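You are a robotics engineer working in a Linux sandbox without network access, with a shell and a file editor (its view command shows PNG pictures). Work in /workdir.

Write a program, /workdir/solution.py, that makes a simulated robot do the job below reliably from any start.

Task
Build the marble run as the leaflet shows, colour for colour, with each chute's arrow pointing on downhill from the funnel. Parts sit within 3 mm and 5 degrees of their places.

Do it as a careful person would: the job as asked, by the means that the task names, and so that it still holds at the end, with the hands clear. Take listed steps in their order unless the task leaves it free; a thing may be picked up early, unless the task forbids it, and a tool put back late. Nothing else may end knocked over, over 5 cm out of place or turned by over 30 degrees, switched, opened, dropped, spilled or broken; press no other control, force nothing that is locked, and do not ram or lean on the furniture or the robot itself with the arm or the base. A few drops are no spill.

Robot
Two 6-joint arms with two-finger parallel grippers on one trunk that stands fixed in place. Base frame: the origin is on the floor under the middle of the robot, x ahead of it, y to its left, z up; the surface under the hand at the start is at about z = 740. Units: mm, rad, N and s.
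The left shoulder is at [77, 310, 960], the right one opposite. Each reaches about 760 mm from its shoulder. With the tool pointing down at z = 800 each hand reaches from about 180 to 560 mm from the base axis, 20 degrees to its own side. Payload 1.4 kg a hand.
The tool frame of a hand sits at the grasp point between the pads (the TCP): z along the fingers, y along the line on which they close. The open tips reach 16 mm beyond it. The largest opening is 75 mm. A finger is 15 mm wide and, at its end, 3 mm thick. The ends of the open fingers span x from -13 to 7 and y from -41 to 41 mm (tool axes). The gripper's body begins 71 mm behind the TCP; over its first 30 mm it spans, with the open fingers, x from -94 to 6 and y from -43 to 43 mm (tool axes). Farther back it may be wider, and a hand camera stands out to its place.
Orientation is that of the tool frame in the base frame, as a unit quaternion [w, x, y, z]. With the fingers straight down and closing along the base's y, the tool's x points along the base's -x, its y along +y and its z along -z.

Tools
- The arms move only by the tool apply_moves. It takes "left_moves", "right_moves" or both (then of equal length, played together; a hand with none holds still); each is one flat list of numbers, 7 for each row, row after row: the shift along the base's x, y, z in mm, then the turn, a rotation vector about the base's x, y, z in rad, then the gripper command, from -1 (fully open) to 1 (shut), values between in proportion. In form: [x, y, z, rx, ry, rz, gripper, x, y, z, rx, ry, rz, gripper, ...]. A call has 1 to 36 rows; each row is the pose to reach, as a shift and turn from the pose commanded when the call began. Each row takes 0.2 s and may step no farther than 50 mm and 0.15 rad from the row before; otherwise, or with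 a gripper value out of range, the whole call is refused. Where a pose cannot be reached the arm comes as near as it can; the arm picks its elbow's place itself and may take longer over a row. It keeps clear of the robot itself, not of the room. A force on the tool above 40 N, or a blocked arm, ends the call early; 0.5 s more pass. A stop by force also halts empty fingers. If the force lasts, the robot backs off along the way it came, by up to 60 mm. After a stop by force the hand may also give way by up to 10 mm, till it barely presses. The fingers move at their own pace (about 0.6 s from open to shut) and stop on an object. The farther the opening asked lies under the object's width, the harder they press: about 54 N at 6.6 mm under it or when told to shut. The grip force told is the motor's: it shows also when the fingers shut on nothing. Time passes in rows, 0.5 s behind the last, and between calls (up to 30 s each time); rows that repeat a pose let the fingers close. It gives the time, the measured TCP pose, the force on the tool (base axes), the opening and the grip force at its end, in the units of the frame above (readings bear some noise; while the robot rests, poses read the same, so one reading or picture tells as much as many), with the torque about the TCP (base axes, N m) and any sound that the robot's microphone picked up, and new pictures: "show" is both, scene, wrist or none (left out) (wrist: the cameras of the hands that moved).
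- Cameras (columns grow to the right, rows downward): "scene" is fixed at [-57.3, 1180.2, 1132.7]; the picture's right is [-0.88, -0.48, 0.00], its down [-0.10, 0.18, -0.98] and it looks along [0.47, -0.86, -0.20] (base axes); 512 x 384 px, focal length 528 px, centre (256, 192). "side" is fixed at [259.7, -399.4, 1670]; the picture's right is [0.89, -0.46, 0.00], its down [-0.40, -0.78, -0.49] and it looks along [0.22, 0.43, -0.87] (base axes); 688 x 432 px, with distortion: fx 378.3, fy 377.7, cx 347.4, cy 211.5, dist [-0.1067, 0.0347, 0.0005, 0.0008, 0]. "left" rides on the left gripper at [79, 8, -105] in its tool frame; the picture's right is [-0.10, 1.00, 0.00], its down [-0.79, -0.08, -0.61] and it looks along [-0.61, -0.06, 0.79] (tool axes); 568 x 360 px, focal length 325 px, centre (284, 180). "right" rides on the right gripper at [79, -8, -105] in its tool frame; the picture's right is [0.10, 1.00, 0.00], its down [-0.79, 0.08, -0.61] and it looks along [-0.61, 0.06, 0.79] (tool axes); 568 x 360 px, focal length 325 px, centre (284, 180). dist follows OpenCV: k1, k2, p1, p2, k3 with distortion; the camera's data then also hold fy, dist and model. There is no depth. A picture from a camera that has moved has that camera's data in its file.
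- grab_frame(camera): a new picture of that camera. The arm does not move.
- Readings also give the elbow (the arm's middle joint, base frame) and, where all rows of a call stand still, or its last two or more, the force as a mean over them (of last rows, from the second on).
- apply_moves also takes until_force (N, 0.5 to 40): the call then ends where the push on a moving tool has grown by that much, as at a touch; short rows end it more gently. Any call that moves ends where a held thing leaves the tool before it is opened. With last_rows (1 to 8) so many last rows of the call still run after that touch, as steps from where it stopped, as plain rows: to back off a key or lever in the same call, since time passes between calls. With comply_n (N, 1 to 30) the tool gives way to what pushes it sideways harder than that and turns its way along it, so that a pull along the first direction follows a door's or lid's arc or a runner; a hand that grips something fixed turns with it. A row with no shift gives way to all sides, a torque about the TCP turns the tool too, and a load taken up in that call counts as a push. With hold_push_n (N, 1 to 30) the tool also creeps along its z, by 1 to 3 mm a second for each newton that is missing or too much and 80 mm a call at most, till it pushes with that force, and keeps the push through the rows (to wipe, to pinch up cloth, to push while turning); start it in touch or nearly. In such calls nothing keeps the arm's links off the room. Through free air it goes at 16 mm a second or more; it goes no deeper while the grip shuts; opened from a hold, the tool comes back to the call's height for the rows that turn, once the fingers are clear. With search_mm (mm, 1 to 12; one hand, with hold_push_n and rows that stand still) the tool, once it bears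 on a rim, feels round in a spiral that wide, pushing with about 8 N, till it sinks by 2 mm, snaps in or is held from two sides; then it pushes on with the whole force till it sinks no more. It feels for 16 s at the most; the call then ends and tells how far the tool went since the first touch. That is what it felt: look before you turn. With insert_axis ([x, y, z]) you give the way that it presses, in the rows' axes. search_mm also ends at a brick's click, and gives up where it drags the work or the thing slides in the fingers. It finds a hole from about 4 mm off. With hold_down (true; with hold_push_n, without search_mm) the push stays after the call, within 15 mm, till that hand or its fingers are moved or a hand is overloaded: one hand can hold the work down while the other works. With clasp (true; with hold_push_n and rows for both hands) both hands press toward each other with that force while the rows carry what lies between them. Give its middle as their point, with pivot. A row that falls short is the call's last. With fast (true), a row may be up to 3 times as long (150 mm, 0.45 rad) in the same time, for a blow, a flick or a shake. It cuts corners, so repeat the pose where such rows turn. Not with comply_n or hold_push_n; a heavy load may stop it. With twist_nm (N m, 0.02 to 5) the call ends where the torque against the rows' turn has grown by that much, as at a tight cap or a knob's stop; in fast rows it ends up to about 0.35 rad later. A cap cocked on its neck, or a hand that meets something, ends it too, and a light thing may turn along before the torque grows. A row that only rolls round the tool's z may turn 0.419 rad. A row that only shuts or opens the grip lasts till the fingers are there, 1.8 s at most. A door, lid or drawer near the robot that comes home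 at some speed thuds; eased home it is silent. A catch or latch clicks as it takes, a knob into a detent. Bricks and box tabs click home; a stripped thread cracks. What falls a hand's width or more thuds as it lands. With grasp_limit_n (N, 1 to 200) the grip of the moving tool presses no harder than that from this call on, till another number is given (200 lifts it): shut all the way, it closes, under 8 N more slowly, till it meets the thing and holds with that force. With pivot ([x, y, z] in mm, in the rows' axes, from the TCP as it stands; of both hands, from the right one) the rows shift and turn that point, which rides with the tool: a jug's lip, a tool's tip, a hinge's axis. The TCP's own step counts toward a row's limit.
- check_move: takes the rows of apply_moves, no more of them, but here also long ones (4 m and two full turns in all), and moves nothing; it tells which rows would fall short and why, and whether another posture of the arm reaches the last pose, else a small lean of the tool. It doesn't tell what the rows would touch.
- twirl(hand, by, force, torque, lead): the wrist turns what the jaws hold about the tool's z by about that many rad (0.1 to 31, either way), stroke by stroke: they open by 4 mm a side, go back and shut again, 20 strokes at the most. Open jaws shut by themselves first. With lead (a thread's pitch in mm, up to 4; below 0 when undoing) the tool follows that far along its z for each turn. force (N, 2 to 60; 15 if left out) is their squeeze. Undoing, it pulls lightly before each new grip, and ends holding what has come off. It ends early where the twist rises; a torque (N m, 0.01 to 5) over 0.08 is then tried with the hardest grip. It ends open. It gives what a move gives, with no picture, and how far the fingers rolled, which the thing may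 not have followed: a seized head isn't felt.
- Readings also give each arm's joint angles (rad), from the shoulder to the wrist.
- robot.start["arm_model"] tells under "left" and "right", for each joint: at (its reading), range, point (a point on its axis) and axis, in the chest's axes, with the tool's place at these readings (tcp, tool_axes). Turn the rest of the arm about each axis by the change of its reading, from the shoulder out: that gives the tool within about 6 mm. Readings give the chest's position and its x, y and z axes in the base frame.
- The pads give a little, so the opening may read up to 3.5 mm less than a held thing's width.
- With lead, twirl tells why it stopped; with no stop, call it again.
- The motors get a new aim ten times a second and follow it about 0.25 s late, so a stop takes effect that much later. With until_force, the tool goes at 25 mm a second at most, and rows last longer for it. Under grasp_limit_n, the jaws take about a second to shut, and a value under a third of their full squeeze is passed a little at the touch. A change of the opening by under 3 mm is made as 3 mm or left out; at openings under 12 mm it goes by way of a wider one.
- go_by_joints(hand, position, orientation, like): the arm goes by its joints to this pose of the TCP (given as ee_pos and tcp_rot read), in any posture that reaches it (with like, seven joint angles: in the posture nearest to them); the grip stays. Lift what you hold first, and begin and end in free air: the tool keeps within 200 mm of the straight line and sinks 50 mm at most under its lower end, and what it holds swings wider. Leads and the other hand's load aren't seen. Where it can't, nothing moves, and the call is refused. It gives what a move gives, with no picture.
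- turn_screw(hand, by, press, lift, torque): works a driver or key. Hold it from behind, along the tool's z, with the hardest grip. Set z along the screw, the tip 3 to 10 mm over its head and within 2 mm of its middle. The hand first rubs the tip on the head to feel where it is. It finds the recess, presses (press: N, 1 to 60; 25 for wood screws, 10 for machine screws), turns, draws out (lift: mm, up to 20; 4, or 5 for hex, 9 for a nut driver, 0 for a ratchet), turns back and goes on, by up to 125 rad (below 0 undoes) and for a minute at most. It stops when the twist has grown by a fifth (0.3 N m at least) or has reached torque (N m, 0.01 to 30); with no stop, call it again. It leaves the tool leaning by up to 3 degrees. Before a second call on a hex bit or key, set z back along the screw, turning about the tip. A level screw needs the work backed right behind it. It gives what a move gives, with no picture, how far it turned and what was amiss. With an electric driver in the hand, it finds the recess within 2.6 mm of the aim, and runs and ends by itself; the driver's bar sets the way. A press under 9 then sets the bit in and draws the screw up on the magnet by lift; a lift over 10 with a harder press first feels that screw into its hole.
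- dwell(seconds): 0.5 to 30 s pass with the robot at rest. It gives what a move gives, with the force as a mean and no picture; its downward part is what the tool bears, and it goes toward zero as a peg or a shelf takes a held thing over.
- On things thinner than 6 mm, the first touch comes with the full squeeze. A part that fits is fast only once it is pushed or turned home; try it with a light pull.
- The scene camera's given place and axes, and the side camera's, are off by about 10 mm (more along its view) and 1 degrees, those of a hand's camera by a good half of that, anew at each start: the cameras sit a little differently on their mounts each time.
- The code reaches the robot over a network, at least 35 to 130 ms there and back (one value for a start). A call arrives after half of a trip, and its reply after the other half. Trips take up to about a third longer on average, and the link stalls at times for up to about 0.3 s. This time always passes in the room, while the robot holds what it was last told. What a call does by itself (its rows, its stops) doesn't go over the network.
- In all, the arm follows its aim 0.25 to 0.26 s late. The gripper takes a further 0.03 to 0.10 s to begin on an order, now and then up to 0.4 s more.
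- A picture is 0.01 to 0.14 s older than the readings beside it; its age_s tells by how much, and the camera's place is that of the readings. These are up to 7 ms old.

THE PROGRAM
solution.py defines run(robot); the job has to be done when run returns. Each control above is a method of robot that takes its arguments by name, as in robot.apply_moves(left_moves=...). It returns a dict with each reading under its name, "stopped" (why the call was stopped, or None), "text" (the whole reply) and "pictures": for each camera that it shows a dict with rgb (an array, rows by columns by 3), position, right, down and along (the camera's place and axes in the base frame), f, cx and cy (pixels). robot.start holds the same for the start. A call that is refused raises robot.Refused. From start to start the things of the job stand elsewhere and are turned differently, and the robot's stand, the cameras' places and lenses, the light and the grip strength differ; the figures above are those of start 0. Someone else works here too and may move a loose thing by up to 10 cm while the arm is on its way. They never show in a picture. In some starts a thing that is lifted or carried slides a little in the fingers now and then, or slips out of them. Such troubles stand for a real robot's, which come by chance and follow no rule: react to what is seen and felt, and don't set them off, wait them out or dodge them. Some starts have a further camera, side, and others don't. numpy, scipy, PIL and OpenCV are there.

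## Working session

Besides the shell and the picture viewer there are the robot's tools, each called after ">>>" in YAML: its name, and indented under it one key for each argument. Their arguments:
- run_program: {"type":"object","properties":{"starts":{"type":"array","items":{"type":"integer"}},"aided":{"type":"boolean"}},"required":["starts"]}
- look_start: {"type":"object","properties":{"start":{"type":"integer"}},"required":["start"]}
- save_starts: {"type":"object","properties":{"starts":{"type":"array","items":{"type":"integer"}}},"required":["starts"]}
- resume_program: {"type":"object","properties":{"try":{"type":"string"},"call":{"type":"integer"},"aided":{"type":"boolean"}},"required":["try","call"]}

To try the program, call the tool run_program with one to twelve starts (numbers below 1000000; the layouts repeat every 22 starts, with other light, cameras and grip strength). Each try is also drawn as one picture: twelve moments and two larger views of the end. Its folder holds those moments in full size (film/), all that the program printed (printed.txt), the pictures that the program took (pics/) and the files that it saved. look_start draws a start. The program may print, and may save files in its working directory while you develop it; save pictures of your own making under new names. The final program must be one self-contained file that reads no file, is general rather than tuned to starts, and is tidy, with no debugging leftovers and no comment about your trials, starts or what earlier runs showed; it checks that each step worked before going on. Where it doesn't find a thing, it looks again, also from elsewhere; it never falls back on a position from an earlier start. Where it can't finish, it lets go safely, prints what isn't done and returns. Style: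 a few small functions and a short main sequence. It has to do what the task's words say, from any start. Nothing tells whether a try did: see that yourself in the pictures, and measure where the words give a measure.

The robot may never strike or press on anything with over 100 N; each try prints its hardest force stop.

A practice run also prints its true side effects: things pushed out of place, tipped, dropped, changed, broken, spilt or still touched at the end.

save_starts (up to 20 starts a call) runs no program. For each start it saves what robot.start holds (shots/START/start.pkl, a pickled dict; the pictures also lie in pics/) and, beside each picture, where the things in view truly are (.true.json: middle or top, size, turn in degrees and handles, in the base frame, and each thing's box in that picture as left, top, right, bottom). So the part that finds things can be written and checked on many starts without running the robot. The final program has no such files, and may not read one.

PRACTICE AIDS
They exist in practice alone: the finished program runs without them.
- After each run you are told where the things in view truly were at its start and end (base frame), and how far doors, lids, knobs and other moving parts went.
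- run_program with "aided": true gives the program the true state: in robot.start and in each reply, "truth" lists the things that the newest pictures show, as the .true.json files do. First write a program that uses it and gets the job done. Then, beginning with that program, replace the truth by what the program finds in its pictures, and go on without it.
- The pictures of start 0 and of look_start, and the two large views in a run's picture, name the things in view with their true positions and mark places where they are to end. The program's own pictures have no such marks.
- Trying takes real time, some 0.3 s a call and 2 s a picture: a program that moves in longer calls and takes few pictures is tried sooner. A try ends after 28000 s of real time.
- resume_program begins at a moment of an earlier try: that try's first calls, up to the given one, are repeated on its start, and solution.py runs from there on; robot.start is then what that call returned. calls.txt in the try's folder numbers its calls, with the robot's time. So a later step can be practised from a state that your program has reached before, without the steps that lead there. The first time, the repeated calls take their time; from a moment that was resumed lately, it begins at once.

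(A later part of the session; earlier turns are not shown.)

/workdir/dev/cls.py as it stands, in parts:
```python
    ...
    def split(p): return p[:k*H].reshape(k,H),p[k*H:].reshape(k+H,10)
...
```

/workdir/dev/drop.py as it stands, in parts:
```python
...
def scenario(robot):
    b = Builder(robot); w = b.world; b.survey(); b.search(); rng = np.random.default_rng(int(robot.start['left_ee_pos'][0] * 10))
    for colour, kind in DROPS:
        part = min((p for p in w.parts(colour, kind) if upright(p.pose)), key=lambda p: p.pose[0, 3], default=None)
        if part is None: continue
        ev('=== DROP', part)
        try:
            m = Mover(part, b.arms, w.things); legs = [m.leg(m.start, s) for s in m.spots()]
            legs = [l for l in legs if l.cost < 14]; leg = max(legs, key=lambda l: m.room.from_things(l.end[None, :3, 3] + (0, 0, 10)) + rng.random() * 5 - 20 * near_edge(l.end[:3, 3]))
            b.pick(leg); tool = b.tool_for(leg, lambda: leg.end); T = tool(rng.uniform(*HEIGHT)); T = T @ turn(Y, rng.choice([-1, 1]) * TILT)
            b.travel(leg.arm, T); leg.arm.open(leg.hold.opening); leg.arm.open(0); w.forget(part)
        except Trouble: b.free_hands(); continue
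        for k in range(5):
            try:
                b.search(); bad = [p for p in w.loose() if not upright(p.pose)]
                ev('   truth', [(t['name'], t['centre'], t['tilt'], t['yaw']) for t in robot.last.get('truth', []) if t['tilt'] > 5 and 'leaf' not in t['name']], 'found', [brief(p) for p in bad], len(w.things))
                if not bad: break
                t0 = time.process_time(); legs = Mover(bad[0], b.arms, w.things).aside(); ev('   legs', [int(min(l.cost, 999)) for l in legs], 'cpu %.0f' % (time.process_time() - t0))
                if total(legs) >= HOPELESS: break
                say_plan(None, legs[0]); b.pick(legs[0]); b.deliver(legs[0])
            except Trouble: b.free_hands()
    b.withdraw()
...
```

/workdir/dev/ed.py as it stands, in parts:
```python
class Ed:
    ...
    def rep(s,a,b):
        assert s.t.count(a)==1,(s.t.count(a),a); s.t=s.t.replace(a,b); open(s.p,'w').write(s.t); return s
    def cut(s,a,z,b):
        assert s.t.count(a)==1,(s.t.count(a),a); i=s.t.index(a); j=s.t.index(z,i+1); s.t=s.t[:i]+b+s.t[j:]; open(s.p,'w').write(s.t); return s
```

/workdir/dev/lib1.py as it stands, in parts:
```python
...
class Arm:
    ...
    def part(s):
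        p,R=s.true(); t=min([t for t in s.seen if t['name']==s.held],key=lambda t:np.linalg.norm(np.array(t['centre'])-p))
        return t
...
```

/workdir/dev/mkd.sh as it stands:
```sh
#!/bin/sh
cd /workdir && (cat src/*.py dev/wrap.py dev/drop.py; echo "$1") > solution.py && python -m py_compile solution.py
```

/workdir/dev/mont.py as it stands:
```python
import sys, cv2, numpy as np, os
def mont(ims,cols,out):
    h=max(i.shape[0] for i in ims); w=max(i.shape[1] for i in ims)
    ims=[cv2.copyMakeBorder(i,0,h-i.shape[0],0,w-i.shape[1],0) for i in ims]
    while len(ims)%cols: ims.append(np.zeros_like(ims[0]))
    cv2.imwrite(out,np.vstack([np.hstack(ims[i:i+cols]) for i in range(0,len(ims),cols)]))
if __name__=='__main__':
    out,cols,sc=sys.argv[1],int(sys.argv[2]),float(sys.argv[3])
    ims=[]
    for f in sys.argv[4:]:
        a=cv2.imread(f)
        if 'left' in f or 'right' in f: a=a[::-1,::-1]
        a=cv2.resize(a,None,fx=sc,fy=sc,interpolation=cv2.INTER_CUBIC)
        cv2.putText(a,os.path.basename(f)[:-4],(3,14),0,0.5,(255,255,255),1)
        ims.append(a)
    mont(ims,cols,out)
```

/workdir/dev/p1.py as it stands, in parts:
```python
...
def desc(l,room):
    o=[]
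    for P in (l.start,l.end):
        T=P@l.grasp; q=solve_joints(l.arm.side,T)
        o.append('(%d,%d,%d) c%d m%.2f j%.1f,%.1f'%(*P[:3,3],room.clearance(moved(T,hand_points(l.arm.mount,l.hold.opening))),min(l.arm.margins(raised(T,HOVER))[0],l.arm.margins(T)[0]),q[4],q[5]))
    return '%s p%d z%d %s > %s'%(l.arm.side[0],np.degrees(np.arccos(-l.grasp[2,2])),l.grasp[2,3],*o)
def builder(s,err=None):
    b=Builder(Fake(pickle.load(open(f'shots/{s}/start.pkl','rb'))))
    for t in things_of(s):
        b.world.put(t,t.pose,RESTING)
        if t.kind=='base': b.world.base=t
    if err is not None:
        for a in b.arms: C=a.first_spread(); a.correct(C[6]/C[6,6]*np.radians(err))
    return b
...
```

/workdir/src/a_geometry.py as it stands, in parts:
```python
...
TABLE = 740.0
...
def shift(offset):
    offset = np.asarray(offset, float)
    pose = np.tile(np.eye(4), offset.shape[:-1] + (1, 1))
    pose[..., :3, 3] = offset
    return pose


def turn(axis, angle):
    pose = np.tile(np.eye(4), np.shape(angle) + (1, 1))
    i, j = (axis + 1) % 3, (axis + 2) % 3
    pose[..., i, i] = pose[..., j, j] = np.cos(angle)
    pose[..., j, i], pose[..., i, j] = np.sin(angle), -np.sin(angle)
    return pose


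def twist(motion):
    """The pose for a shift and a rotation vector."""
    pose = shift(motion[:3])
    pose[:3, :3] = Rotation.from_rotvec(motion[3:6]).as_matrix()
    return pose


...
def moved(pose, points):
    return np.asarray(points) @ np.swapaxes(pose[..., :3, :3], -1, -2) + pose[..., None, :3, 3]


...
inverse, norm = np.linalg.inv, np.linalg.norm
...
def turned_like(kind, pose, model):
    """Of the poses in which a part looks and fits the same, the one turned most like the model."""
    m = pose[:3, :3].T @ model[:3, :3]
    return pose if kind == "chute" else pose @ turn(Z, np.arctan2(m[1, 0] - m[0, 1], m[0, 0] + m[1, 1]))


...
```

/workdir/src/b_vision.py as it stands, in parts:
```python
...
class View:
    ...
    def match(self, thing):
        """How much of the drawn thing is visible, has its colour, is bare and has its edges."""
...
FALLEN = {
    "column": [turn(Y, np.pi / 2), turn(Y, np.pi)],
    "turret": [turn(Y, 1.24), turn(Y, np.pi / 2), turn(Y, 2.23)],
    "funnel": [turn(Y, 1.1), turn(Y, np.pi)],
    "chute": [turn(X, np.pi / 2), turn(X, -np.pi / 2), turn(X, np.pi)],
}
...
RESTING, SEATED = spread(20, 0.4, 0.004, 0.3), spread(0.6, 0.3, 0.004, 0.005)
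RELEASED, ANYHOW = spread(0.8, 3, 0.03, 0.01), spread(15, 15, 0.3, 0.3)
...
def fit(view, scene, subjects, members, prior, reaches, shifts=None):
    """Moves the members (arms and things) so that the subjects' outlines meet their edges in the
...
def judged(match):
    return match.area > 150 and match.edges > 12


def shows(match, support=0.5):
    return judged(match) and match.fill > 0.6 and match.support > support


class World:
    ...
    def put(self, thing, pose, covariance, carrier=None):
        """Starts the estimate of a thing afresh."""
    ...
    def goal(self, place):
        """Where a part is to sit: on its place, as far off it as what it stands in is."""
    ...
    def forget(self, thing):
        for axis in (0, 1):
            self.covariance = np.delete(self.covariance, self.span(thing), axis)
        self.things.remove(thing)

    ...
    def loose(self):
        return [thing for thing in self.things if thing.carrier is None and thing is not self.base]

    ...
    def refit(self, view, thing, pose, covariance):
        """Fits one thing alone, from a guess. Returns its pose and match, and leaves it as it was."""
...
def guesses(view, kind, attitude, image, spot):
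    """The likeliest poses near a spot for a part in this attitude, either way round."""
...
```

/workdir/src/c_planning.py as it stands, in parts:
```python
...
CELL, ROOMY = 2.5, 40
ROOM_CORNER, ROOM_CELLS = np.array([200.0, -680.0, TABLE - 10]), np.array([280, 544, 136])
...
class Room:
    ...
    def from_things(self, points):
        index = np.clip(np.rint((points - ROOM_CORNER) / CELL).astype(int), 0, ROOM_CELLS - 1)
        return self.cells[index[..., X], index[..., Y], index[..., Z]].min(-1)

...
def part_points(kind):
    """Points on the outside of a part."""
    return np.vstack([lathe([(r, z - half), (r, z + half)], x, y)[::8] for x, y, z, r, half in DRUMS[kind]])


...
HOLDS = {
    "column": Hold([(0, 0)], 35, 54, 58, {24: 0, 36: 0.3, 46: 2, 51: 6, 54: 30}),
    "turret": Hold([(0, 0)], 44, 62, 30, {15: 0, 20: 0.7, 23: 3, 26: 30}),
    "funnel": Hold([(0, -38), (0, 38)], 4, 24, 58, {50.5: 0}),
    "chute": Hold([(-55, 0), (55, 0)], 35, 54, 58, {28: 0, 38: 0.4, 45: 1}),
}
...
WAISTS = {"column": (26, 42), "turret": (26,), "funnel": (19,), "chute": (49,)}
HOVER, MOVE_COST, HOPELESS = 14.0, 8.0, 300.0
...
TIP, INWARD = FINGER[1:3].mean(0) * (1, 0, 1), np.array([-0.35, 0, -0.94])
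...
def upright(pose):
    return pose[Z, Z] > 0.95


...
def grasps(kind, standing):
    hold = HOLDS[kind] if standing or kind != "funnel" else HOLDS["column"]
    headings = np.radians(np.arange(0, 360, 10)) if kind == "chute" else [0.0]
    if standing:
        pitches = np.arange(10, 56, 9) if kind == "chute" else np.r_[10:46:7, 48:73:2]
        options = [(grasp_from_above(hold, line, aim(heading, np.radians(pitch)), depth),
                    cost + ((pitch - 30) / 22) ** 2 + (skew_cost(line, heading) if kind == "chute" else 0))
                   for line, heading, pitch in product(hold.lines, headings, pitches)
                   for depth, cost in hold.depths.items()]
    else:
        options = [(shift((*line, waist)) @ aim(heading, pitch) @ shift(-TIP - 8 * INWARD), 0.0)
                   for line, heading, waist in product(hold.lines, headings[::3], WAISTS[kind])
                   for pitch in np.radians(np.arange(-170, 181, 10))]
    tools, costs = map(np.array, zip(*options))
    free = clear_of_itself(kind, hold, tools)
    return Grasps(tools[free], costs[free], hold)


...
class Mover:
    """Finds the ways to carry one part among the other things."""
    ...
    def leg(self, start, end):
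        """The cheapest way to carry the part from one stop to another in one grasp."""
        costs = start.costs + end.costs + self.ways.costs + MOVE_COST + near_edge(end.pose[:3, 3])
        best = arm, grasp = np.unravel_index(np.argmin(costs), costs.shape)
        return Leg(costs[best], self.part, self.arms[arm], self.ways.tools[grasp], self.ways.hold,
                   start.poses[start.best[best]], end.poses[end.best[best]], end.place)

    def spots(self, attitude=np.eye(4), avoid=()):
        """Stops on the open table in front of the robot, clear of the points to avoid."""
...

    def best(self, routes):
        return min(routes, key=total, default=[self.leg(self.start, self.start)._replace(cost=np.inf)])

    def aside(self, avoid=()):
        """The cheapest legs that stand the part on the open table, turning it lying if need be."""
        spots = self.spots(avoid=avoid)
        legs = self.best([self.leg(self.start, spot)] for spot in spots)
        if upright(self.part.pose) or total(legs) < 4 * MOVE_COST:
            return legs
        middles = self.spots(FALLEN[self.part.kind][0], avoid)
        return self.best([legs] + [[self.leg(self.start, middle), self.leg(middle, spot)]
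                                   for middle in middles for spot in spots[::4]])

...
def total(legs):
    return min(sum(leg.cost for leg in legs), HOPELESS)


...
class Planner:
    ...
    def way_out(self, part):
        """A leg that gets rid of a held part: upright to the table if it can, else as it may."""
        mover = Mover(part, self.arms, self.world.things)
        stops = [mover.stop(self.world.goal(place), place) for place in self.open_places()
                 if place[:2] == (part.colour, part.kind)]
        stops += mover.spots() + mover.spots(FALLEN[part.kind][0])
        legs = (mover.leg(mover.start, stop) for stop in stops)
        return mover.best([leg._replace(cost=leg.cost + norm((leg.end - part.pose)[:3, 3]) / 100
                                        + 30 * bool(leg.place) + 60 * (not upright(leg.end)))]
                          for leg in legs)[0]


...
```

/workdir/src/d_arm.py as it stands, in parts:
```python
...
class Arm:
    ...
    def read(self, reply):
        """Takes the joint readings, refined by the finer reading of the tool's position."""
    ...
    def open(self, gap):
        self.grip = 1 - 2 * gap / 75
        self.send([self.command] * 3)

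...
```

```bash
cd /workdir && grep -H '! call' runs/0{1[3-9],2[0-3]}_*/ev.txt | grep -v "None \['stops so far\|None \['hardest" | cut -c1-260 | head -40; cat dev/p1.py | head -40
```

```text
runs/015_start1/ev.txt:   ! call 80 stopped in row 26 (right hand): the force on the tool passed its limit at 40 N (the readings are from after the stop); the commanded pose is now the measured one ['stops so far: 1, the hardest at 40 N', 'stopped in row 26 (r
runs/015_start1/ev.txt:   ! call 82 None ['heard: thud', 'stops so far: 1, the hardest at 40 N']
runs/020_start1/ev.txt:   ! call 123 stopped in row 7 (right hand): the force on the tool passed its limit at 40 N (the readings are from after the stop); the commanded pose is now the measured one ['stops so far: 1, the hardest at 40 N', 'stopped in row 7 (ri
runs/020_start1/ev.txt:   ! call 125 stopped in row 3 (right hand): the force on the tool passed its limit at 40 N (the readings are from after the stop); the commanded pose is now the measured one ['stops so far: 2, the hardest at 40 N', 'stopped in row 3 (ri
runs/021_start3/ev.txt:   ! call 185 stopped in row 9 (right hand): the held thing left the tool; the commanded pose is now the measured one ['heard: thud', 'stopped in row 9 (right hand): the held thing left the tool; the commanded pose is now the measured on
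import sys,time,glob,pickle,os; sys.path.insert(0,'dev')
from lay import layout
for f in sorted(glob.glob('src/*.py')): exec(compile(open(f).read(),f,'exec'))
np.set_printoptions(precision=1,suppress=True,linewidth=200)
class Fake:
    def __init__(s,st): s.start=st
def things_of(s):
    out=[]
    for t in layout(s):
        c,k=t['name'].split()[0],t['name'].split()[-1]
        if k in DRUMS: out.append(Thing(c,k,shift((*t['centre'][:2],740))@turn(Z,np.radians(t['yaw']))))
    return out
def desc(l,room):
    o=[]
    for P in (l.start,l.end):
        T=P@l.grasp; q=solve_joints(l.arm.side,T)
        o.append('(%d,%d,%d) c%d m%.2f j%.1f,%.1f'%(*P[:3,3],room.clearance(moved(T,hand_points(l.arm.mount,l.hold.opening))),min(l.arm.margins(raised(T,HOVER))[0],l.arm.margins(T)[0]),q[4],q[5]))
    return '%s p%d z%d %s > %s'%(l.arm.side[0],np.degrees(np.arccos(-l.grasp[2,2])),l.grasp[2,3],*o)
def builder(s,err=None):
    b=Builder(Fake(pickle.load(open(f'shots/{s}/start.pkl','rb'))))
    for t in things_of(s):
        b.world.put(t,t.pose,RESTING)
        if t.kind=='base': b.world.base=t
    if err is not None:
        for a in b.arms: C=a.first_spread(); a.correct(C[6]/C[6,6]*np.radians(err))
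    return b
def simulate(b,th):
    w=b.world; n=0; worst=0
    while b.planner.open_places() and n<30:
        n+=1
        l=None
        if b.planner.open_places()==LEAFLET[2] and not b.base_pulled: l=b.planner.towing()
        tow=l is not None
        if not tow:
            l=b.planner.next_leg()
            if l is None: l=b.planner.towing(); tow=True
        if l is None: print('  TROUBLE',b.planner.open_places()); break
        if tow:
            B=towed(w.base.pose,l.start[:3,3],(l.end-l.start)[:3,3]); d=difference(B,w.base.pose); b.base_pulled=True
            print('  TOW',l.part,(l.end-l.start)[:2,3],d[:2],'%.0fdeg strain %d>%d'%(np.degrees(d[5]),strain(w.base.pose),strain(B)),desc(l,b.room(l.part))); w.put(w.base,B,RESTING); continue
```

```bash
cd /workdir && cp -r src src_v4 && cat dev/ed.py && cat > tmp/e1.py <<'E'
import sys; sys.path.insert(0,'dev')
from ed import Ed
a=Ed('a_geometry')
a.cut('''    def motion(self):
        """The twist about the origin that each element of a correction gives the thing."""''','''    def __str__''','''    def motion(self):
        """The twist about the origin that each element of a correction gives the thing."""
        motion = np.eye(6)
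        motion[:3, 3:] = np.cross(self.pose[:3, 3], np.eye(3)).T
        return motion

    def correct(self, change):
        """Shifts the thing and turns it about its foot, in the base frame's axes."""
        turned = np.eye(4)
        turned[:3, :3] = self.pose[:3, :3]
        self.local = self.local @ turned.T @ twist(change) @ turned

''')
a.rep('''def on_table(kind, pose):''','''def upright(pose):
    return pose[Z, Z] > 0.95


def on_table(kind, pose):''')
b=Ed('b_vision')
b.rep('''    "funnel": [turn(Y, 1.1), turn(Y, np.pi)],
    "chute": [turn(X, np.pi / 2), turn(X, -np.pi / 2), turn(X, np.pi)],''','''    "funnel": [turn(Y, 1.1), turn(Y, np.pi)],
    "chute": [turn(Y, np.pi / 2) @ turn(Z, side * np.pi / 2) for side in (1, -1)] + [turn(Y, np.pi)],''')
b.rep('''"""The covariance of a thing's pose, in its own axes."""''','''"""The covariance of a thing's pose."""''')
b.rep('''    axes, contact = thing.local[:3, :3].T, inverse(thing.local)[:3, 3]
''','''    axes, contact = thing.carrier.pose[:3, :3], (thing.carrier.pose - thing.pose)[:3, 3]
''')
b.rep('''def carriers(member):''','''def lying_poses(thing):
    """Poses in which a part that lies on its side could as well rest."""
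    pose = thing.pose
    middle = shift(moved(pose, [(0, 0, 29)])[0]) @ turn(Z, np.arctan2(pose[Y, Z], pose[X, Z]))
    return [on_table(thing.kind, middle @ turn(Z, yaw) @ attitude @ shift((0, 0, -29)))
            for attitude in FALLEN[thing.kind] if attitude[Z, Z] > -0.9 for yaw in (0, np.pi)]


def carriers(member):''')
b.rep('''            elif shows(match, 0.4 if match.fill > 0.85 else 0.5):''','''            elif abs(thing.pose[Z, Z]) < 0.9 and judged(match) and self.follow_fallen(view, thing, match):
                changed = True
            elif shows(match, 0.4 if match.fill > 0.85 else 0.5):''')
b.rep('''    def follow(self, view, thing, match):
''','''    def follow_fallen(self, view, part, match):
        """Takes another way for a fallen part to lie if that fits the picture clearly better."""
        fits = [self.refit(view, part, guess, RESTING) for guess in lying_poses(part)]
        pose, better = max(fits, key=lambda fit: fit[1].support * fit[1].fill * shows(fit[1]))
        if not shows(better, max(0.6, match.support + 0.08)) or better.edges < 0.7 * match.edges:
            return False
        self.put(part, pose, RESTING)
        part.seen = self.pictures
        return True

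    def follow(self, view, thing, match):
''')
b.rep('''        lying = ((kind, pose) for kind in missing for attitude in FALLEN[kind]
                 for pose in guesses(view, kind, attitude, image, spot))
        for choices, covariance in ((standing, RESTING), (built_in, ANYHOW / 25), (lying, ANYHOW / 9)):
''','''        lying, leaning = tee((kind, pose) for kind in missing for attitude in FALLEN[kind]
                             for pose in guesses(view, kind, attitude, image, spot))
        for choices, covariance in ((standing, RESTING), (built_in, ANYHOW / 25), (lying, RESTING),
                                    (leaning, ANYHOW / 9)):
''')
b.rep('''(0.85 if choices is lying else 0.65)''','''(0.65 if upright(pose) else 0.85)''')
a.rep('from itertools import product','from itertools import product, tee')
c=Ed('c_planning')
c.rep('''def upright(pose):
    return pose[Z, Z] > 0.95


''','')
c.rep('''CELL, ROOMY = 2.5, 40
''','''CELL, ROOMY = 2.5, 40
# How far to either side the arms go at most: a wall may stand beside the table.
WIDTH = 585.0
''')
c.rep('''    """The distance from any point to the table and to the things on it."""''','''    """The distance from any point to the table, to the things on it and to the sides."""''')
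c.rep('''        self.cells = np.full(ROOM_CELLS, ROOMY, np.int8)
''','''        self.cells = np.empty(ROOM_CELLS, np.int8)
        self.cells[:] = np.minimum(WIDTH - abs(axes[Y]), ROOMY)[:, None]
''')
c.rep('''WAISTS = {"column": (26, 42), "turret": (26,), "funnel": (19,), "chute": (49,)}''','''WAISTS = {"column": (26, 42), "turret": (26,), "chute": (46, 50)}''')
c.rep('''    hold = HOLDS[kind] if standing or kind != "funnel" else HOLDS["column"]
    headings = np.radians(np.arange(0, 360, 10)) if kind == "chute" else [0.0]
    if standing:
        pitches = np.arange(10, 56, 9) if kind == "chute" else np.r_[10:46:7, 48:73:2]
''','''    hold = HOLDS[kind]
    headings = np.radians(np.arange(0, 360, 10)) if kind == "chute" else [0.0]
    if standing or kind == "funnel":
        pitches = np.arange(10, 56, 9) if kind == "chute" else np.r_[10:46:7, 48:73:2]
''')
E
python tmp/e1.py; cat dev/lay.py | head -20
```

```text
class Ed:
    def __init__(s,name): s.p='/workdir/'+(name if '/' in name else 'src/'+name+'.py'); s.t=open(s.p).read()
    def rep(s,a,b):
        assert s.t.count(a)==1,(s.t.count(a),a); s.t=s.t.replace(a,b); open(s.p,'w').write(s.t); return s
    def cut(s,a,z,b):
        assert s.t.count(a)==1,(s.t.count(a),a); i=s.t.index(a); j=s.t.index(z,i+1); s.t=s.t[:i]+b+s.t[j:]; open(s.p,'w').write(s.t); return s
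import sys; sys.path.insert(0,'dev')
from kin import *
import json,glob
def layout(s):
    th={}
    for f in sorted(glob.glob(f'shots/{s}/pics/*.true.json')):
        d=json.load(open(f)); d=d if isinstance(d,list) else d['things']
        for t in d: th[(t['name'],tuple(t['centre']))]=t
    return list(th.values())
if __name__=='__main__':
  for s in range(22):
    T=layout(s); b=[t for t in T if 'base' in t['name']][0]
    r=lambda p:(round(np.hypot(p[0]-60,p[1]-300)),round(np.hypot(p[0]-60,p[1]+300)))
    so={c:np.array(b['centre'])+rot([0,0,np.radians(b['yaw'])])@[x,y,0] for c,(x,y) in dict(red=(-55,55),blue=(55,55),yel=(55,-55),grn=(-55,-55)).items()}
    far=lambda n:max([t for t in T if t['name']==n],key=lambda t:t['centre'][0])['centre']
    f=lambda p:'(%d,%d) %d'%(p[0],p[1],min(r(p)))
    print(s,len(T),'base',b['centre'][:2],b['yaw'],'red',r(so['red']),'blue',r(so['blue']),'| col',f(far('red column')),'tur',f(far('pink turret')),'fun',f(far('yellow funnel')))
  st=pickle.load(open('shots/0/start.pkl','rb')); np.set_printoptions(precision=3,suppress=True)
  k=Kin(st,'right'); print(*k.fk(np.array([0,0,np.pi/2,np.pi/2,np.pi/2,0])),k.lim,sep='\n'); print(st['arm_model']['right'])
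```

```bash
cd /workdir && export OPENBLAS_NUM_THREADS=1 && sed -n 40,80p dev/p1.py; cat > dev/p4.py <<'E'
"""p4.py kind attitude n: offline: can a fallen part be stood up?"""
import sys; src=open('dev/p1.py').read().split('def simulate')[0]; exec(src); exec(os.environ.get('SET',''))
kind,att,n=sys.argv[1],int(sys.argv[2]),int(sys.argv[3]); rng=np.random.default_rng(1)
print('grasps',len(grasps(kind,False).tools))
ok=0
for i in range(n):
    b=builder(int(rng.integers(22))); w=b.world
    part=next(t for t in w.things if t.kind==kind)
    for t in [t for t in w.things if t.kind=='column' and t is not part][:int(os.environ.get('GONE',5))]: w.forget(t)
    room=b.room(part)
    while True:
        P=on_table(kind,shift((rng.uniform(420,660),rng.uniform(-330,330),0))@turn(Z,rng.uniform(0,6.3))@FALLEN[kind][att]@shift((0,0,-29)))
        if room.from_things(moved(P,part_points(kind)))>=float(os.environ.get('FREE',8)): break
    w.put(part,P,RESTING); t0=time.time(); m=Mover(part,b.arms,w.things); legs=m.aside(); ok+=total(legs)<HOPELESS
    print(P[:2,3],'axis %4d'%np.degrees(np.arctan2(P[1,2],P[0,2])),'start %.0f'%min(m.start.costs.min(),999),[int(min(l.cost,999)) for l in legs],'%.0fs'%(time.time()-t0),*[desc(l,room) for l in legs if l.cost<999])
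print(ok,'of',n)
E
python dev/p4.py chute 0 10; python dev/p4.py funnel 0 10
```

```text
            print('  TOW',l.part,(l.end-l.start)[:2,3],d[:2],'%.0fdeg strain %d>%d'%(np.degrees(d[5]),strain(w.base.pose),strain(B)),desc(l,b.room(l.part))); w.put(w.base,B,RESTING); continue
        p,pl=l.part,l.place; worst=max(worst,l.cost)
        if l.cost>th or pl is None or p.place or (p.kind=="chute" and os.environ.get("CH")): print(' ',p,pl and pl[2:],int(l.cost),desc(l,b.room(p)))
        w.put(p,l.end,RESTING); p.place=pl
        if pl: w.put(p,l.end,SEATED,w.base)
    return n,worst
if __name__=='__main__':
  for s in map(int,sys.argv[1:]):
    t0=time.time(); print('== layout',s); n,worst=simulate(builder(s,eval(os.environ.get('ERR','None'))),float(os.environ.get('TH',0)))
    print('  legs',n,'time %.1f'%(time.time()-t0),flush=True)
grasps 862
[487.4 313.3] axis -173 start 1 [14] 1s l p40 z53 (487,313,757) c5 m0.48 j0.2,0.2 > (460,360,740) c39 m0.76 j0.7,-1.3
[420.3 189.9] axis   59 start 1 [11] 1s l p59 z50 (420,189,757) c9 m0.47 j-0.4,0.8 > (580,330,740) c16 m0.83 j-0.2,-0.1
[479.5 290.2] axis  144 start 1 [15] 1s l p49 z53 (479,290,757) c5 m0.54 j-0.4,-0.5 > (460,360,740) c23 m0.67 j0.8,-1.2
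[395.4   0.4] axis   -9 start 2 [13, 11] 2s r p90 z46 (395,0,757) c9 m0.55 j-0.0,-0.7 > (490,-389,757) c9 m0.46 j-0.0,1.6 r p59 z50 (490,-389,757) c10 m0.71 j-0.5,1.3 > (490,-300,740) c16 m0.52 j-0.2,-0.1
[466.1 313. ] axis -165 start 1 [15] 1s l p40 z57 (466,312,757) c5 m0.47 j0.4,0.4 > (460,360,740) c19 m0.17 j0.5,-0.7
[662.4 221.4] axis -117 start 999 [999] 2s
[ 418.8 -304.4] axis   78 start 2 [15] 1s r p50 z51 (418,-304,757) c5 m0.39 j-0.5,0.7 > (460,-90,740) c37 m0.74 j-0.1,-0.1
[622.5 299.7] axis -118 start 10 [22] 1s l p49 z57 (622,299,757) c5 m0.84 j0.7,1.2 > (490,330,740) c17 m0.31 j-0.8,0.9
[401.4 210.6] axis   18 start 1 [16, 14] 2s l p80 z43 (401,210,757) c9 m0.52 j-0.1,0.3 > (624,304,757) c10 m0.10 j-0.2,1.9 l p59 z50 (624,304,757) c10 m0.18 j-0.5,1.8 > (580,420,740) c16 m0.94 j-0.4,-0.2
[592.7 219.3] axis  -26 start 999 [999] 2s
8 of 10
grasps 38
[484.2 313. ] axis -173 start 1 [9] 1s r p38 z65 (484,312,752) c40 m0.65 j-0.4,1.0 > (610,-330,740) c40 m1.18 j-0.1,-0.1
[508.2 226.1] axis -176 start 1 [9] 1s r p38 z65 (508,226,752) c40 m0.84 j-0.2,1.1 > (610,-300,740) c40 m1.14 j0.0,0.1
[446.9 208.7] axis   22 start 0 [10] 1s l p54 z63 (446,208,752) c23 m0.40 j-0.3,0.2 > (490,-30,740) c36 m1.08 j0.1,0.0
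[ 498.2 -146.5] axis  112 start 1 [9] 1s l p31 z66 (498,-146,752) c40 m0.47 j0.1,1.1 > (490,-90,740) c40 m0.69 j0.0,0.0
[ 645.9 -343.2] axis  109 start 1 [10] 0s r p45 z64 (645,-343,752) c31 m0.83 j-0.4,1.2 > (550,-300,740) c38 m1.01 j0.1,0.1
[ 474.4 -173.1] axis -157 start 1 [10] 1s l p45 z64 (474,-173,752) c40 m0.88 j0.5,-1.1 > (460,300,740) c40 m0.60 j-0.1,-0.1
[443.5 277. ] axis   55 start 0 [10] 1s l p45 z64 (443,276,752) c27 m0.45 j-0.3,0.5 > (460,-90,740) c36 m1.22 j-0.1,-0.1
[ 626.3 -332.6] axis   42 start 5 [17, 10] 2s r p72 z59 (626,-332,752) c12 m0.39 j-0.9,0.4 > (477,-307,752) c21 m1.07 j0.1,-0.7 r p48 z64 (477,-307,752) c23 m0.48 j0.3,-0.5 > (520,-330,740) c40 m0.79 j-0.1,-0.1
[444.3  39.9] axis   93 start 1 [9] 1s l p38 z65 (444,39,752) c40 m0.64 j-0.4,1.3 > (490,-30,740) c40 m1.22 j-0.0,-0.1
[438.1 -22.7] axis -112 start 1 [9] 0s r p31 z66 (438,-22,752) c40 m0.43 j0.1,-1.4 > (550,-330,740) c40 m1.24 j-0.0,-0.0
10 of 10
```

```bash
cd /workdir && export OPENBLAS_NUM_THREADS=1 && cat > tmp/e2.py <<'E'
import sys; sys.path.insert(0,'dev')
from ed import Ed
c=Ed('c_planning')
c.rep('''WAISTS = {"column": (26, 42), "turret": (26,), "chute": (46, 50)}''','''WAISTS = {"column": {26: 0, 42: 0, 50: 2}, "turret": {26: 0}, "chute": {46: 0, 50: 0.5, 54: 4}}''')
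c.rep('''shift(-TIP - 8 * INWARD), 0.0)
                   for line, heading, waist in product(hold.lines, headings[::3], WAISTS[kind])
                   for pitch in np.radians(np.arange(-170, 181, 10))]''','''shift(-TIP - 8 * INWARD), cost)
                   for line, heading, pitch in product(hold.lines, headings[::3], np.radians(range(-170, 181, 10)))
                   for waist, cost in WAISTS[kind].items()]''')
c.rep('''        middles = self.spots(FALLEN[self.part.kind][0], avoid)
        return self.best([legs] + [[self.leg(self.start, middle), self.leg(middle, spot)]
                                   for middle in middles for spot in spots[::4]])''','''        return self.best([legs] + [[self.leg(self.start, middle), self.leg(middle, spot)]
                                   for middle in self.lying_spots(avoid) for spot in spots[::4]])''')
c.rep('''    def best(self, routes):''','''    def lying_spots(self, avoid=()):
        """Stops on the open table for the part on its side: on the one that is lower now."""
        sides = FALLEN[self.part.kind][:2 if self.part.kind == "chute" else 1]
        return self.spots(max(sides, key=lambda side: side[Z, :3] @ self.part.pose[Z, :3]), avoid)

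    def best(self, routes):''')
c.rep('mover.spots() + mover.spots(FALLEN[part.kind][0])','mover.spots() + mover.lying_spots()')
d=Ed('dev/drop.py')
d.rep("bad = [p for p in w.loose() if not upright(p.pose)]","bad = [p for p in w.loose() if not upright(p.pose) and (p.colour, p.kind) == (colour, kind)]")
E
python tmp/e2.py; python dev/p4.py chute 1 12 | cut -c1-70; python dev/p4.py turret 0 10| cut -c1-170;  python dev/p4.py column 0 10| cut -c1-70; python dev/p4.py column 1 4| cut -c1-170
```

```text
grasps 1384
[487.4 313.3] axis -173 start 1 [14] 1s l p40 z57 (487,313,757) c5 m0.
[420.3 189.9] axis   59 start 1 [16] 2s l p50 z55 (420,189,757) c8 m0.
[479.5 290.2] axis  144 start 1 [15] 2s l p49 z57 (479,290,757) c5 m0.
[395.4   0.4] axis   -9 start 2 [13, 13] 3s r p80 z43 (395,0,757) c10 
[466.1 313. ] axis -165 start 1 [15] 2s l p40 z53 (466,312,757) c5 m0.
[662.4 221.4] axis -117 start 999 [999] 3s
[ 418.8 -304.4] axis   78 start 2 [19] 2s r p59 z54 (418,-304,757) c5 
[622.5 299.7] axis -118 start 2 [21] 2s l p59 z60 (622,299,757) c5 m0.
[401.4 210.6] axis   18 start 1 [14, 14] 3s l p90 z46 (401,210,757) c9
[592.7 219.3] axis  -26 start 6 [22, 12] 3s l p119 z47 (592,219,757) c
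[460.5 301.6] axis  -12 start 2 [14, 12] 3s l p90 z42 (460,301,757) c9
[432.7  68.1] axis   13 start 1 [14, 12] 3s l p90 z46 (432,68,757) c9 
11 of 12
grasps 36
[444.4 -90.2] axis   73 start 1 [12] 1s l p50 z27 (444,-90,753) c9 m0.21 j-0.3,1.8 > (490,-120,740) c13 m1.03 j-0.0,-0.0
[540.5 268.6] axis   14 start 3 [13, 10] 2s l p80 z23 (540,268,753) c7 m0.62 j-0.1,0.2 > (416,336,753) c12 m0.93 j0.1,0.9 l p50 z27 (416,336,753) c14 m0.38 j-0.2,0.7 > (4
[ 588.8 -207.7] axis  -64 start 3 [14, 10] 1s r p80 z30 (588,-207,753) c12 m0.22 j-0.1,1.8 > (430,-327,753) c14 m0.65 j0.2,-1.4 r p50 z27 (430,-327,753) c14 m0.73 j-0.4,1
[ 505.  -166.7] axis -129 start 2 [18] 1s r p29 z33 (504,-166,753) c9 m0.98 j0.5,0.6 > (490,-330,740) c18 m0.47 j0.5,-1.2
[401.7 127.5] axis  -28 start 1 [10, 10] 2s l p70 z24 (401,127,753) c13 m0.61 j0.0,-0.0 > (446,306,753) c13 m0.69 j-0.0,0.9 l p50 z27 (446,306,753) c14 m0.32 j-0.3,0.8 > 
[472.5 150.6] axis   76 start 2 [12] 1s l p50 z27 (472,150,753) c7 m0.75 j-0.4,1.3 > (490,180,740) c13 m0.71 j0.0,0.0
[421.1 191.2] axis   59 start 1 [10] 0s l p50 z27 (421,191,753) c9 m0.73 j-0.4,0.9 > (460,-120,740) c13 m1.09 j0.0,0.0
[519.6 -95.3] axis -110 start 1 [13] 1s r p40 z33 (519,-95,753) c7 m1.12 j0.4,0.9 > (460,-150,740) c19 m0.33 j-0.6,1.1
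[466.1 300. ] axis   87 start 1 [10] 1s l p50 z27 (466,300,753) c14 m0.61 j-0.3,1.2 > (490,180,740) c13 m0.71 j0.0,0.0
[620.4 -97.6] axis  161 start 6 [16] 0s r p40 z33 (620,-97,753) c7 m0.38 j-0.4,-0.6 > (460,-210,740) c19 m0.57 j-0.7,1.2
10 of 10
grasps 108
[488.6 136.8] axis  101 start 2 [14] 1s l p59 z42 (488,136,757) c5 m0.
[539.  268.3] axis   14 start 5 [17, 11] 3s l p110 z36 (539,268,757) c
[ 588.1 -206.3] axis  -64 start 4 [14, 13] 3s r p89 z29 (588,-206,757)
[ 506.  -165.5] axis -129 start 2 [27] 1s r p49 z33 (505,-165,757) c2 
[400.3 128.2] axis  -28 start 1 [12, 11] 3s l p80 z23 (400,128,757) c1
[472.1 149. ] axis   76 start 2 [25] 1s l p59 z56 (472,149,757) c3 m0.
[420.3 189.9] axis   59 start 2 [12, 11] 3s l p80 z23 (420,189,757) c1
[520.2 -93.8] axis -110 start 2 [12, 11] 3s r p89 z45 (520,-93,757) c9
[ 517.5 -355.1] axis   94 start 2 [17] 1s r p49 z49 (517,-355,757) c5 
[642.3 -96.3] axis -163 start 999 [999] 4s
9 of 10
grasps 108
[483.  165.2] axis  101 start 0 [12, 11] 4s l p130 z24 (482,165,798) c19 m0.70 j-0.0,-0.0 > (430,271,757) c10 m0.62 j0.6,-1.1 l p50 z43 (430,271,757) c10 m0.59 j-0.6,1.1 
[536.4 317.3] axis  -12 start 0 [16, 11] 4s l p130 z24 (536,317,798) c11 m0.86 j0.2,0.1 > (430,269,757) c6 m0.75 j-0.7,1.3 l p59 z42 (430,269,757) c10 m0.54 j0.5,-1.0 > (
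[ 640.2 -303.9] axis -169 start 1 [13, 13] 3s r p130 z24 (640,-303,798) c14 m1.10 j-0.2,-0.2 > (444,-295,757) c10 m0.15 j0.5,-0.7 l p40 z49 (444,-295,757) c5 m0.60 j-0.0,
[ 600.7 -232.4] axis  -64 start 1 [21, 11] 3s r p140 z18 (600,-232,798) c7 m0.38 j-0.7,1.7 > (415,184,757) c5 m0.92 j0.1,0.1 l p50 z43 (415,184,757) c10 m0.24 j-0.5,0.8 >
4 of 4
```

```bash
cd /workdir && sh dev/mkd.sh 'HEIGHT=(70,110); TILT=0.45; DROPS=[("pink","turret"),("teal","chute"),("yellow","funnel"),("pink","turret"),("orange","chute")]'
```

```text
(no output)
```

>>> run_program:
  starts: [11,4]
  aided: true

```text
start 11: the program ran to its end; ended at 48 s after 17 calls; force stops 0; side effects: none; picture: runs/025_start11/film.png
truly, at the start (base frame, mm): marble run base middle [570.0, 57.0, 755.0], turned -80.0 degrees; red column middle [485.0, 223.0, 769.0], turned -74.0 degrees; red column middle [689.0, -93.0, 769.0], turned -119.0 degrees; red column middle [534.0, 356.0, 769.0], turned -91.0 degrees; blue column middle [450.0, -126.0, 769.0], turned -118.0 degrees; blue column middle [409.0, 284.0, 769.0], turned -83.0 degrees; yellow column middle [450.0, -257.0, 769.0], turned -64.0 degrees; green column middle [559.0, 213.0, 769.0], turned -96.0 degrees; orange chute middle [626.0, 288.0, 769.0], turned -95.0 degrees; purple chute middle [543.0, -212.0, 769.0], turned 86.0 degrees; teal chute middle [625.0, -149.0, 769.0], turned -88.0 degrees; yellow funnel middle [706.0, 225.0, 768.0], turned -90.0 degrees; pink turret middle [417.0, -190.0, 768.0], turned -92.0 degrees; pink turret middle [493.0, 287.0, 768.0], turned -92.0 degrees; pink turret middle [712.0, -224.0, 768.0], turned -111.0 degrees
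truly, at the end (base frame, mm): marble run base middle [570.0, 57.0, 755.0], turned -80.0 degrees; red column middle [485.0, 223.0, 769.0], turned -74.0 degrees; red column middle [689.0, -93.0, 769.0], turned -119.0 degrees; red column middle [534.0, 356.0, 769.0], turned -91.0 degrees; blue column middle [450.0, -126.0, 769.0], turned -118.0 degrees; blue column middle [409.0, 284.0, 769.0], turned -83.0 degrees; yellow column middle [450.0, -257.0, 769.0], turned -64.0 degrees; green column middle [559.0, 213.0, 769.0], turned -96.0 degrees; orange chute middle [626.0, 288.0, 769.0], turned -95.0 degrees; purple chute middle [543.0, -212.0, 769.0], turned 86.0 degrees; teal chute middle [625.0, -149.0, 769.0], turned -88.0 degrees; yellow funnel middle [706.0, 225.0, 768.0], turned -90.0 degrees; pink turret middle [417.0, -190.0, 768.0], turned -92.0 degrees; pink turret middle [493.0, 287.0, 768.0], turned -92.0 degrees; pink turret middle [712.0, -224.0, 768.0], turned -111.0 degrees
solution.py:462: RuntimeWarning: invalid value encountered in cast
  cv2.fillConvexPoly(self.labels, np.rint(patch.pixels * 16).astype(np.int32), label, shift=4)
solution.py:584: RuntimeWarning: overflow encountered in cast
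  seen = moved((inverse(self.camera) @ poses).astype(np.float32), np.float32(points))
solution.py:75: RuntimeWarning: invalid value encountered in matmul
  return np.asarray(points) @ np.swapaxes(pose[..., :3, :3], -1, -2) + pose[..., None, :3, 3]
solution.py:352: RuntimeWarning: invalid value encountered in divide
  return CENTRE + FOCAL * points[..., :2] / np.maximum(points[..., 2:], 1)
l(view, ((20,) if radius > 40 else ()) + ROUGH_TO_FINE)
           ~~~~~~~~~~~~^^^^^^^^^^^^^^^^^^^^^^^^^^^^^^^^^^^^^^^^^^^^^^^^^^^^^^
  File "solution.py", line 797, in fit_all
    return fit(view, self.things, self.things, self.arms + self.things, self.covariance, reaches, shifts)
  File "solution.py", line 657, in fit
    outline, chain = view.outline(thing), carriers(thing)
                     ~~~~~~~~~~~~^^^^^^^
  File "solution.py", line 478, in outline
    back = ((ends[i] - steps) / lengths[i])[:, None]
             ~~~~^^^
IndexError: index 28 is out of bounds for axis 0 with size 28

calls 17 robot time 47.9 real 24 cpu 12

start 4: the program ran to its end; ended at 42 s after 16 calls; force stops 0; side effects: none; picture: runs/025_start4/film.png
truly, at the start (base frame, mm): marble run base middle [569.0, 44.0, 755.0], turned -79.0 degrees; red column middle [452.0, 227.0, 769.0], turned -123.0 degrees; red column middle [602.0, -103.0, 769.0], turned -88.0 degrees; red column middle [494.0, 396.0, 769.0], turned -77.0 degrees; blue column middle [462.0, -115.0, 769.0], turned -82.0 degrees; blue column middle [413.0, 320.0, 769.0], turned -89.0 degrees; yellow column middle [478.0, -271.0, 769.0], turned -68.0 degrees; green column middle [550.0, 204.0, 769.0], turned -82.0 degrees; orange chute middle [605.0, 328.0, 769.0], turned -87.0 degrees; purple chute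 middle [539.0, -180.0, 769.0], turned 88.0 degrees; teal chute middle [618.0, -225.0, 769.0], turned -92.0 degrees; yellow funnel middle [685.0, 271.0, 768.0], turned -96.0 degrees; pink turret middle [465.0, -183.0, 768.0], turned -73.0 degrees; pink turret middle [535.0, 320.0, 768.0], turned -66.0 degrees; pink turret middle [724.0, -227.0, 768.0], turned -60.0 degrees
truly, at the end (base frame, mm): marble run base middle [569.0, 44.0, 755.0], turned -79.0 degrees; red column middle [452.0, 227.0, 769.0], turned -123.0 degrees; red column middle [602.0, -103.0, 769.0], turned -88.0 degrees; red column middle [494.0, 396.0, 769.0], turned -77.0 degrees; blue column middle [462.0, -115.0, 769.0], turned -82.0 degrees; blue column middle [413.0, 320.0, 769.0], turned -89.0 degrees; yellow column middle [478.0, -271.0, 769.0], turned -68.0 degrees; green column middle [550.0, 204.0, 769.0], turned -82.0 degrees; orange chute middle [605.0, 328.0, 769.0], turned -87.0 degrees; purple chute middle [539.0, -180.0, 769.0], turned 88.0 degrees; teal chute middle [618.0, -225.0, 769.0], turned -92.0 degrees; yellow funnel middle [685.0, 271.0, 768.0], turned -96.0 degrees; pink turret middle [465.0, -183.0, 768.0], turned -73.0 degrees; pink turret middle [535.0, 320.0, 768.0], turned -66.0 degrees; pink turret middle [724.0, -227.0, 768.0], turned -60.0 degrees
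solution.py:462: RuntimeWarning: invalid value encountered in cast
  cv2.fillConvexPoly(self.labels, np.rint(patch.pixels * 16).astype(np.int32), label, shift=4)
all(view, ((20,) if radius > 40 else ()) + ROUGH_TO_FINE)
           ~~~~~~~~~~~~^^^^^^^^^^^^^^^^^^^^^^^^^^^^^^^^^^^^^^^^^^^^^^^^^^^^^^
  File "solution.py", line 797, in fit_all
    return fit(view, self.things, self.things, self.arms + self.things, self.covariance, reaches, shifts)
  File "solution.py", line 657, in fit
    outline, chain = view.outline(thing), carriers(thing)
                     ~~~~~~~~~~~~^^^^^^^
  File "solution.py", line 478, in outline
    back = ((ends[i] - steps) / lengths[i])[:, None]
             ~~~~^^^
IndexError: index 7 is out of bounds for axis 0 with size 7

calls 16 robot time 41.9 real 16 cpu 6
```

```bash
cd /workdir && export OPENBLAS_NUM_THREADS=1 && python - <<'E'
import sys; sys.path.insert(0,'dev')
from ed import Ed
Ed('a_geometry').rep('''        turned = np.eye(4)
        turned[:3, :3] = self.pose[:3, :3]
        self.local = self.local @ turned.T @ twist(change) @ turned
''','''        to_own = self.pose[:3, :3].T
        self.local = self.local @ twist(np.r_[to_own @ change[:3], to_own @ change[3:]])
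''')
E
(python dev/vs.py runs/023_start9 runs/022_start7 > tmp/a.txt &  SRC=src_v4 python dev/vs.py runs/023_start9 runs/022_start7 > tmp/b.txt; wait); tail -12 tmp/a.txt tmp/b.txt; python dev/vr.py -v runs/024_start11 | tail -20 | cut -c1-200
```

```text
== -vtail: option used in invalid context -- 1
Traceback (most recent call last):
  File "/workdir/dev/vr.py", line 74, in <module>
    print('==',src); w,v,S=replay(src); H=np.array(S['held']+[np.zeros(4)])
                           ~~~~~~^^^^^
  File "/workdir/dev/vr.py", line 12, in replay
    L=pickle.load(open(src+'/log.pkl','rb')); E=pickle.load(open(src+'/events.pkl','rb'))
                  ~~~~^^^^^^^^^^^^^^^^^^^^^
FileNotFoundError: [Errno 2] No such file or directory: '-v/log.pkl'
```

```bash
cd /workdir && export OPENBLAS_NUM_THREADS=1; cat tmp/a.txt tmp/b.txt | cut -c1-250; python dev/vr.py runs/024_start11 | tail -20 | cut -c1-200
```

```text
column 14 mean [-0.5   0.05 -0.13  0.  ] rms [1.56 0.44 0.6  0.  ] max [4.07 0.94 1.51 0.  ]
turret 6 mean [-0.74 -0.56  0.62  0.  ] rms [2.42 0.68 0.86 0.  ] max [4.1  1.24 1.64 0.  ]
funnel 2 mean [ 1.14 -0.16 -0.35  0.  ] rms [1.53 0.2  1.38 0.  ] max [2.15 0.29 1.68 0.  ]
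chute 7 mean [ 0.57 -0.49 -0.28 -0.32] rms [1.67 1.   0.82 1.14] max [3.8  1.74 1.92 1.96]
notes 19
column 14 mean [-0.51  0.02 -0.14  0.  ] rms [1.55 0.45 0.63 0.  ] max [3.94 0.94 1.46 0.  ]
turret 6 mean [-0.69 -0.55  0.59  0.  ] rms [2.35 0.65 0.83 0.  ] max [3.77 1.18 1.55 0.  ]
funnel 2 mean [ 1.17 -0.19 -0.39  0.  ] rms [1.64 0.26 1.45 0.  ] max [2.31 0.36 1.78 0.  ]
chute 7 mean [ 0.75 -0.56 -0.37 -0.35] rms [1.61 1.09 0.93 1.02] max [3.72 1.84 1.91 1.69]
notes 14
== runs/024_start11
17 r held blue column err [-2.5 -2.   1.3] tilt 89/93
22 r held blue column err [-0.8 -3.4  2.8] tilt 88/90
33 r FALSE +pink turret(492,-473,761 tilt90) d3
48 r FALSE -pink turret(494,-482,754 tilt71)
48 TAKE of unknown pink turret
49 r held pink turret err [-2.5 -1.   0.6] tilt 97/71
50 r held pink turret err [ 0.  -1.2 -0.5] tilt 0/32
51 r held pink turret err [ 0.8 -1.3 -0.4] tilt 1/33
52 r held pink turret err [ 0.1 -1.4 -0.4] tilt 1/33
looks 70 bad 8 held mean [-1.4 -1.5  0.5 -4.1] sd [ 1.6  1.3  1.1 12.8] support [54.2 77.3 88.7] things 15 seated 0
```

```bash
cd /workdir && export OPENBLAS_NUM_THREADS=1; (python dev/vs.py -n runs/023_start9 runs/022_start7 > tmp/a.txt &  SRC=src_v4 python dev/vs.py -n runs/023_start9 runs/022_start7 > tmp/b.txt; wait); cut -c1-150 tmp/a.txt; echo; cut -c1-150 tmp/b.txt; cat dev/z1.py
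```

```text
023_start9 15 14
   129 r held pink turret err [-1.7 -2.1  0.9] tilt 1/5
022_start7 15 14
   16 l held blue column err [-1.4  1.8  2.1] tilt 3/0
   108 l held orange chute err [ 5.9 -3.7 -2.8] tilt 1/0
   129 l askew orange chute(495,270,736)
   130 l askew orange chute(494,270,736)
   131 l askew orange chute(495,270,736)
   149 r held pink turret err [-3.4 -3.8  2.5] tilt 1/1
   184 l held yellow funnel err [ 3.7 -2.9 -2.7] tilt 2/3
column 14 mean [-0.5   0.05 -0.13  0.  ] rms [1.56 0.44 0.6  0.  ] max [4.07 0.94 1.51 0.  ]
turret 6 mean [-0.74 -0.56  0.62  0.  ] rms [2.42 0.68 0.86 0.  ] max [4.1  1.24 1.64 0.  ]
funnel 2 mean [ 1.14 -0.16 -0.35  0.  ] rms [1.53 0.2  1.38 0.  ] max [2.15 0.29 1.68 0.  ]
chute 7 mean [ 0.57 -0.49 -0.28 -0.32] rms [1.67 1.   0.82 1.14] max [3.8  1.74 1.92 1.96]
notes 19

023_start9 15 14
   71 r held teal chute err [ 3.  -4.2  2.7] tilt 1/1
   129 r held pink turret err [-1.8 -2.1  0.8] tilt 1/5
022_start7 15 14
   16 l held blue column err [-1.3  1.8  2.1] tilt 3/0
   108 l held orange chute err [ 5.7 -3.7 -2.8] tilt 1/0
   149 r held pink turret err [-3.5 -3.7  2.6] tilt 1/1
   184 l held yellow funnel err [ 3.8 -3.1 -2.8] tilt 1/3
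column 14 mean [-0.51  0.02 -0.14  0.  ] rms [1.55 0.45 0.63 0.  ] max [3.94 0.94 1.46 0.  ]
turret 6 mean [-0.69 -0.55  0.59  0.  ] rms [2.35 0.65 0.83 0.  ] max [3.77 1.18 1.55 0.  ]
funnel 2 mean [ 1.17 -0.19 -0.39  0.  ] rms [1.64 0.26 1.45 0.  ] max [2.31 0.36 1.78 0.  ]
chute 7 mean [ 0.75 -0.56 -0.37 -0.35] rms [1.61 1.09 0.93 1.02] max [3.72 1.84 1.91 1.69]
notes 14
import sys; sys.path.insert(0,'dev')
from vr import *
from mont import mont
def zoom(view,things,box,sc=3):
    view.draw(things); x0,y0,x1,y1=box; im=(255*view.light[::-1,::-1,::-1]**(1/2.2*.7)).astype(np.uint8)
    im=cv2.resize(im[y0:y1,x0:x1],None,fx=sc,fy=sc,interpolation=cv2.INTER_CUBIC)
    for t in things:
        o=view.outline(t); d,f=view.edges(o,5)
        for p,n,dd,ok in zip(o.pixels,o.normals,d,f):
            P=lambda p:tuple(int(v) for v in (np.array([567-p[0]-x0,359-p[1]-y0])+.5)*sc)
            cv2.circle(im,P(p),1,(255,255,0) if ok else (0,0,255),-1)
            if ok: cv2.circle(im,P(p+dd*n),1,(0,255,0),-1)
    return im
PAL=np.array([(0,0,255),(0,128,255),(0,255,255),(0,200,0),(160,160,0),(255,60,0),(160,0,130),(200,150,255),(230,230,230),(40,60,80),(0,0,0)],np.float32)
def classes(view,box,sc=3):
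    x0,y0,x1,y1=box; im=np.einsum('kij,kc->ijc',view.shades,PAL[:len(view.shades)])[::-1,::-1].astype(np.uint8)
    return cv2.resize(im[y0:y1,x0:x1],None,fx=sc,fy=sc,interpolation=cv2.INTER_NEAREST)
if __name__=='__main__':
    A=[];Bq=[]
    for spec in sys.argv[1:]:
        r,n,*box=spec.split(':'); box=tuple(map(int,box)) or (205,105,365,300)
        w,v,S=replay('runs/'+r,int(n),say=lambda *a:0); sc=max(1,480//(box[2]-box[0])); A.append(zoom(v,w.things,box,sc)); Bq.append(classes(v,box,sc))
    h=max(a.shape[0] for a in A); pad=lambda a:np.pad(a,((0,h-a.shape[0]),(0,0),(0,0)))
    cv2.imwrite('tmp/m.png',np.vstack([np.hstack([pad(a) for a in A]),np.hstack([pad(a) for a in Bq])]))
```

```bash
cd /workdir && export OPENBLAS_NUM_THREADS=1; python - <<'E'
import sys; sys.path.insert(0,'dev')
from ed import Ed
Ed('b_vision').rep('''        pose = part.pose if place is None else turned_like(part.kind, self.goal(place), part.pose)
        self.put(part, on_table(part.kind, pose) if place is None else pose, RELEASED)
''','''        pose = part.pose
        if place:
            self.put(part, turned_like(part.kind, self.goal(place), pose), RELEASED)
        elif upright(pose):
            yaw = np.arctan2(pose[Y, X], pose[X, X])
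            self.put(part, shift((*pose[:2, 3], TABLE)) @ turn(Z, yaw), RESTING / 25)
        else:
            self.put(part, on_table(part.kind, pose), RELEASED + RESTING / 25)
''')
E
python dev/z1.py 024_start11:46:330:200:490:330 024_start11:47:150:180:410:360 024_start11:48:150:100:410:330
```

```text
(no output)
```

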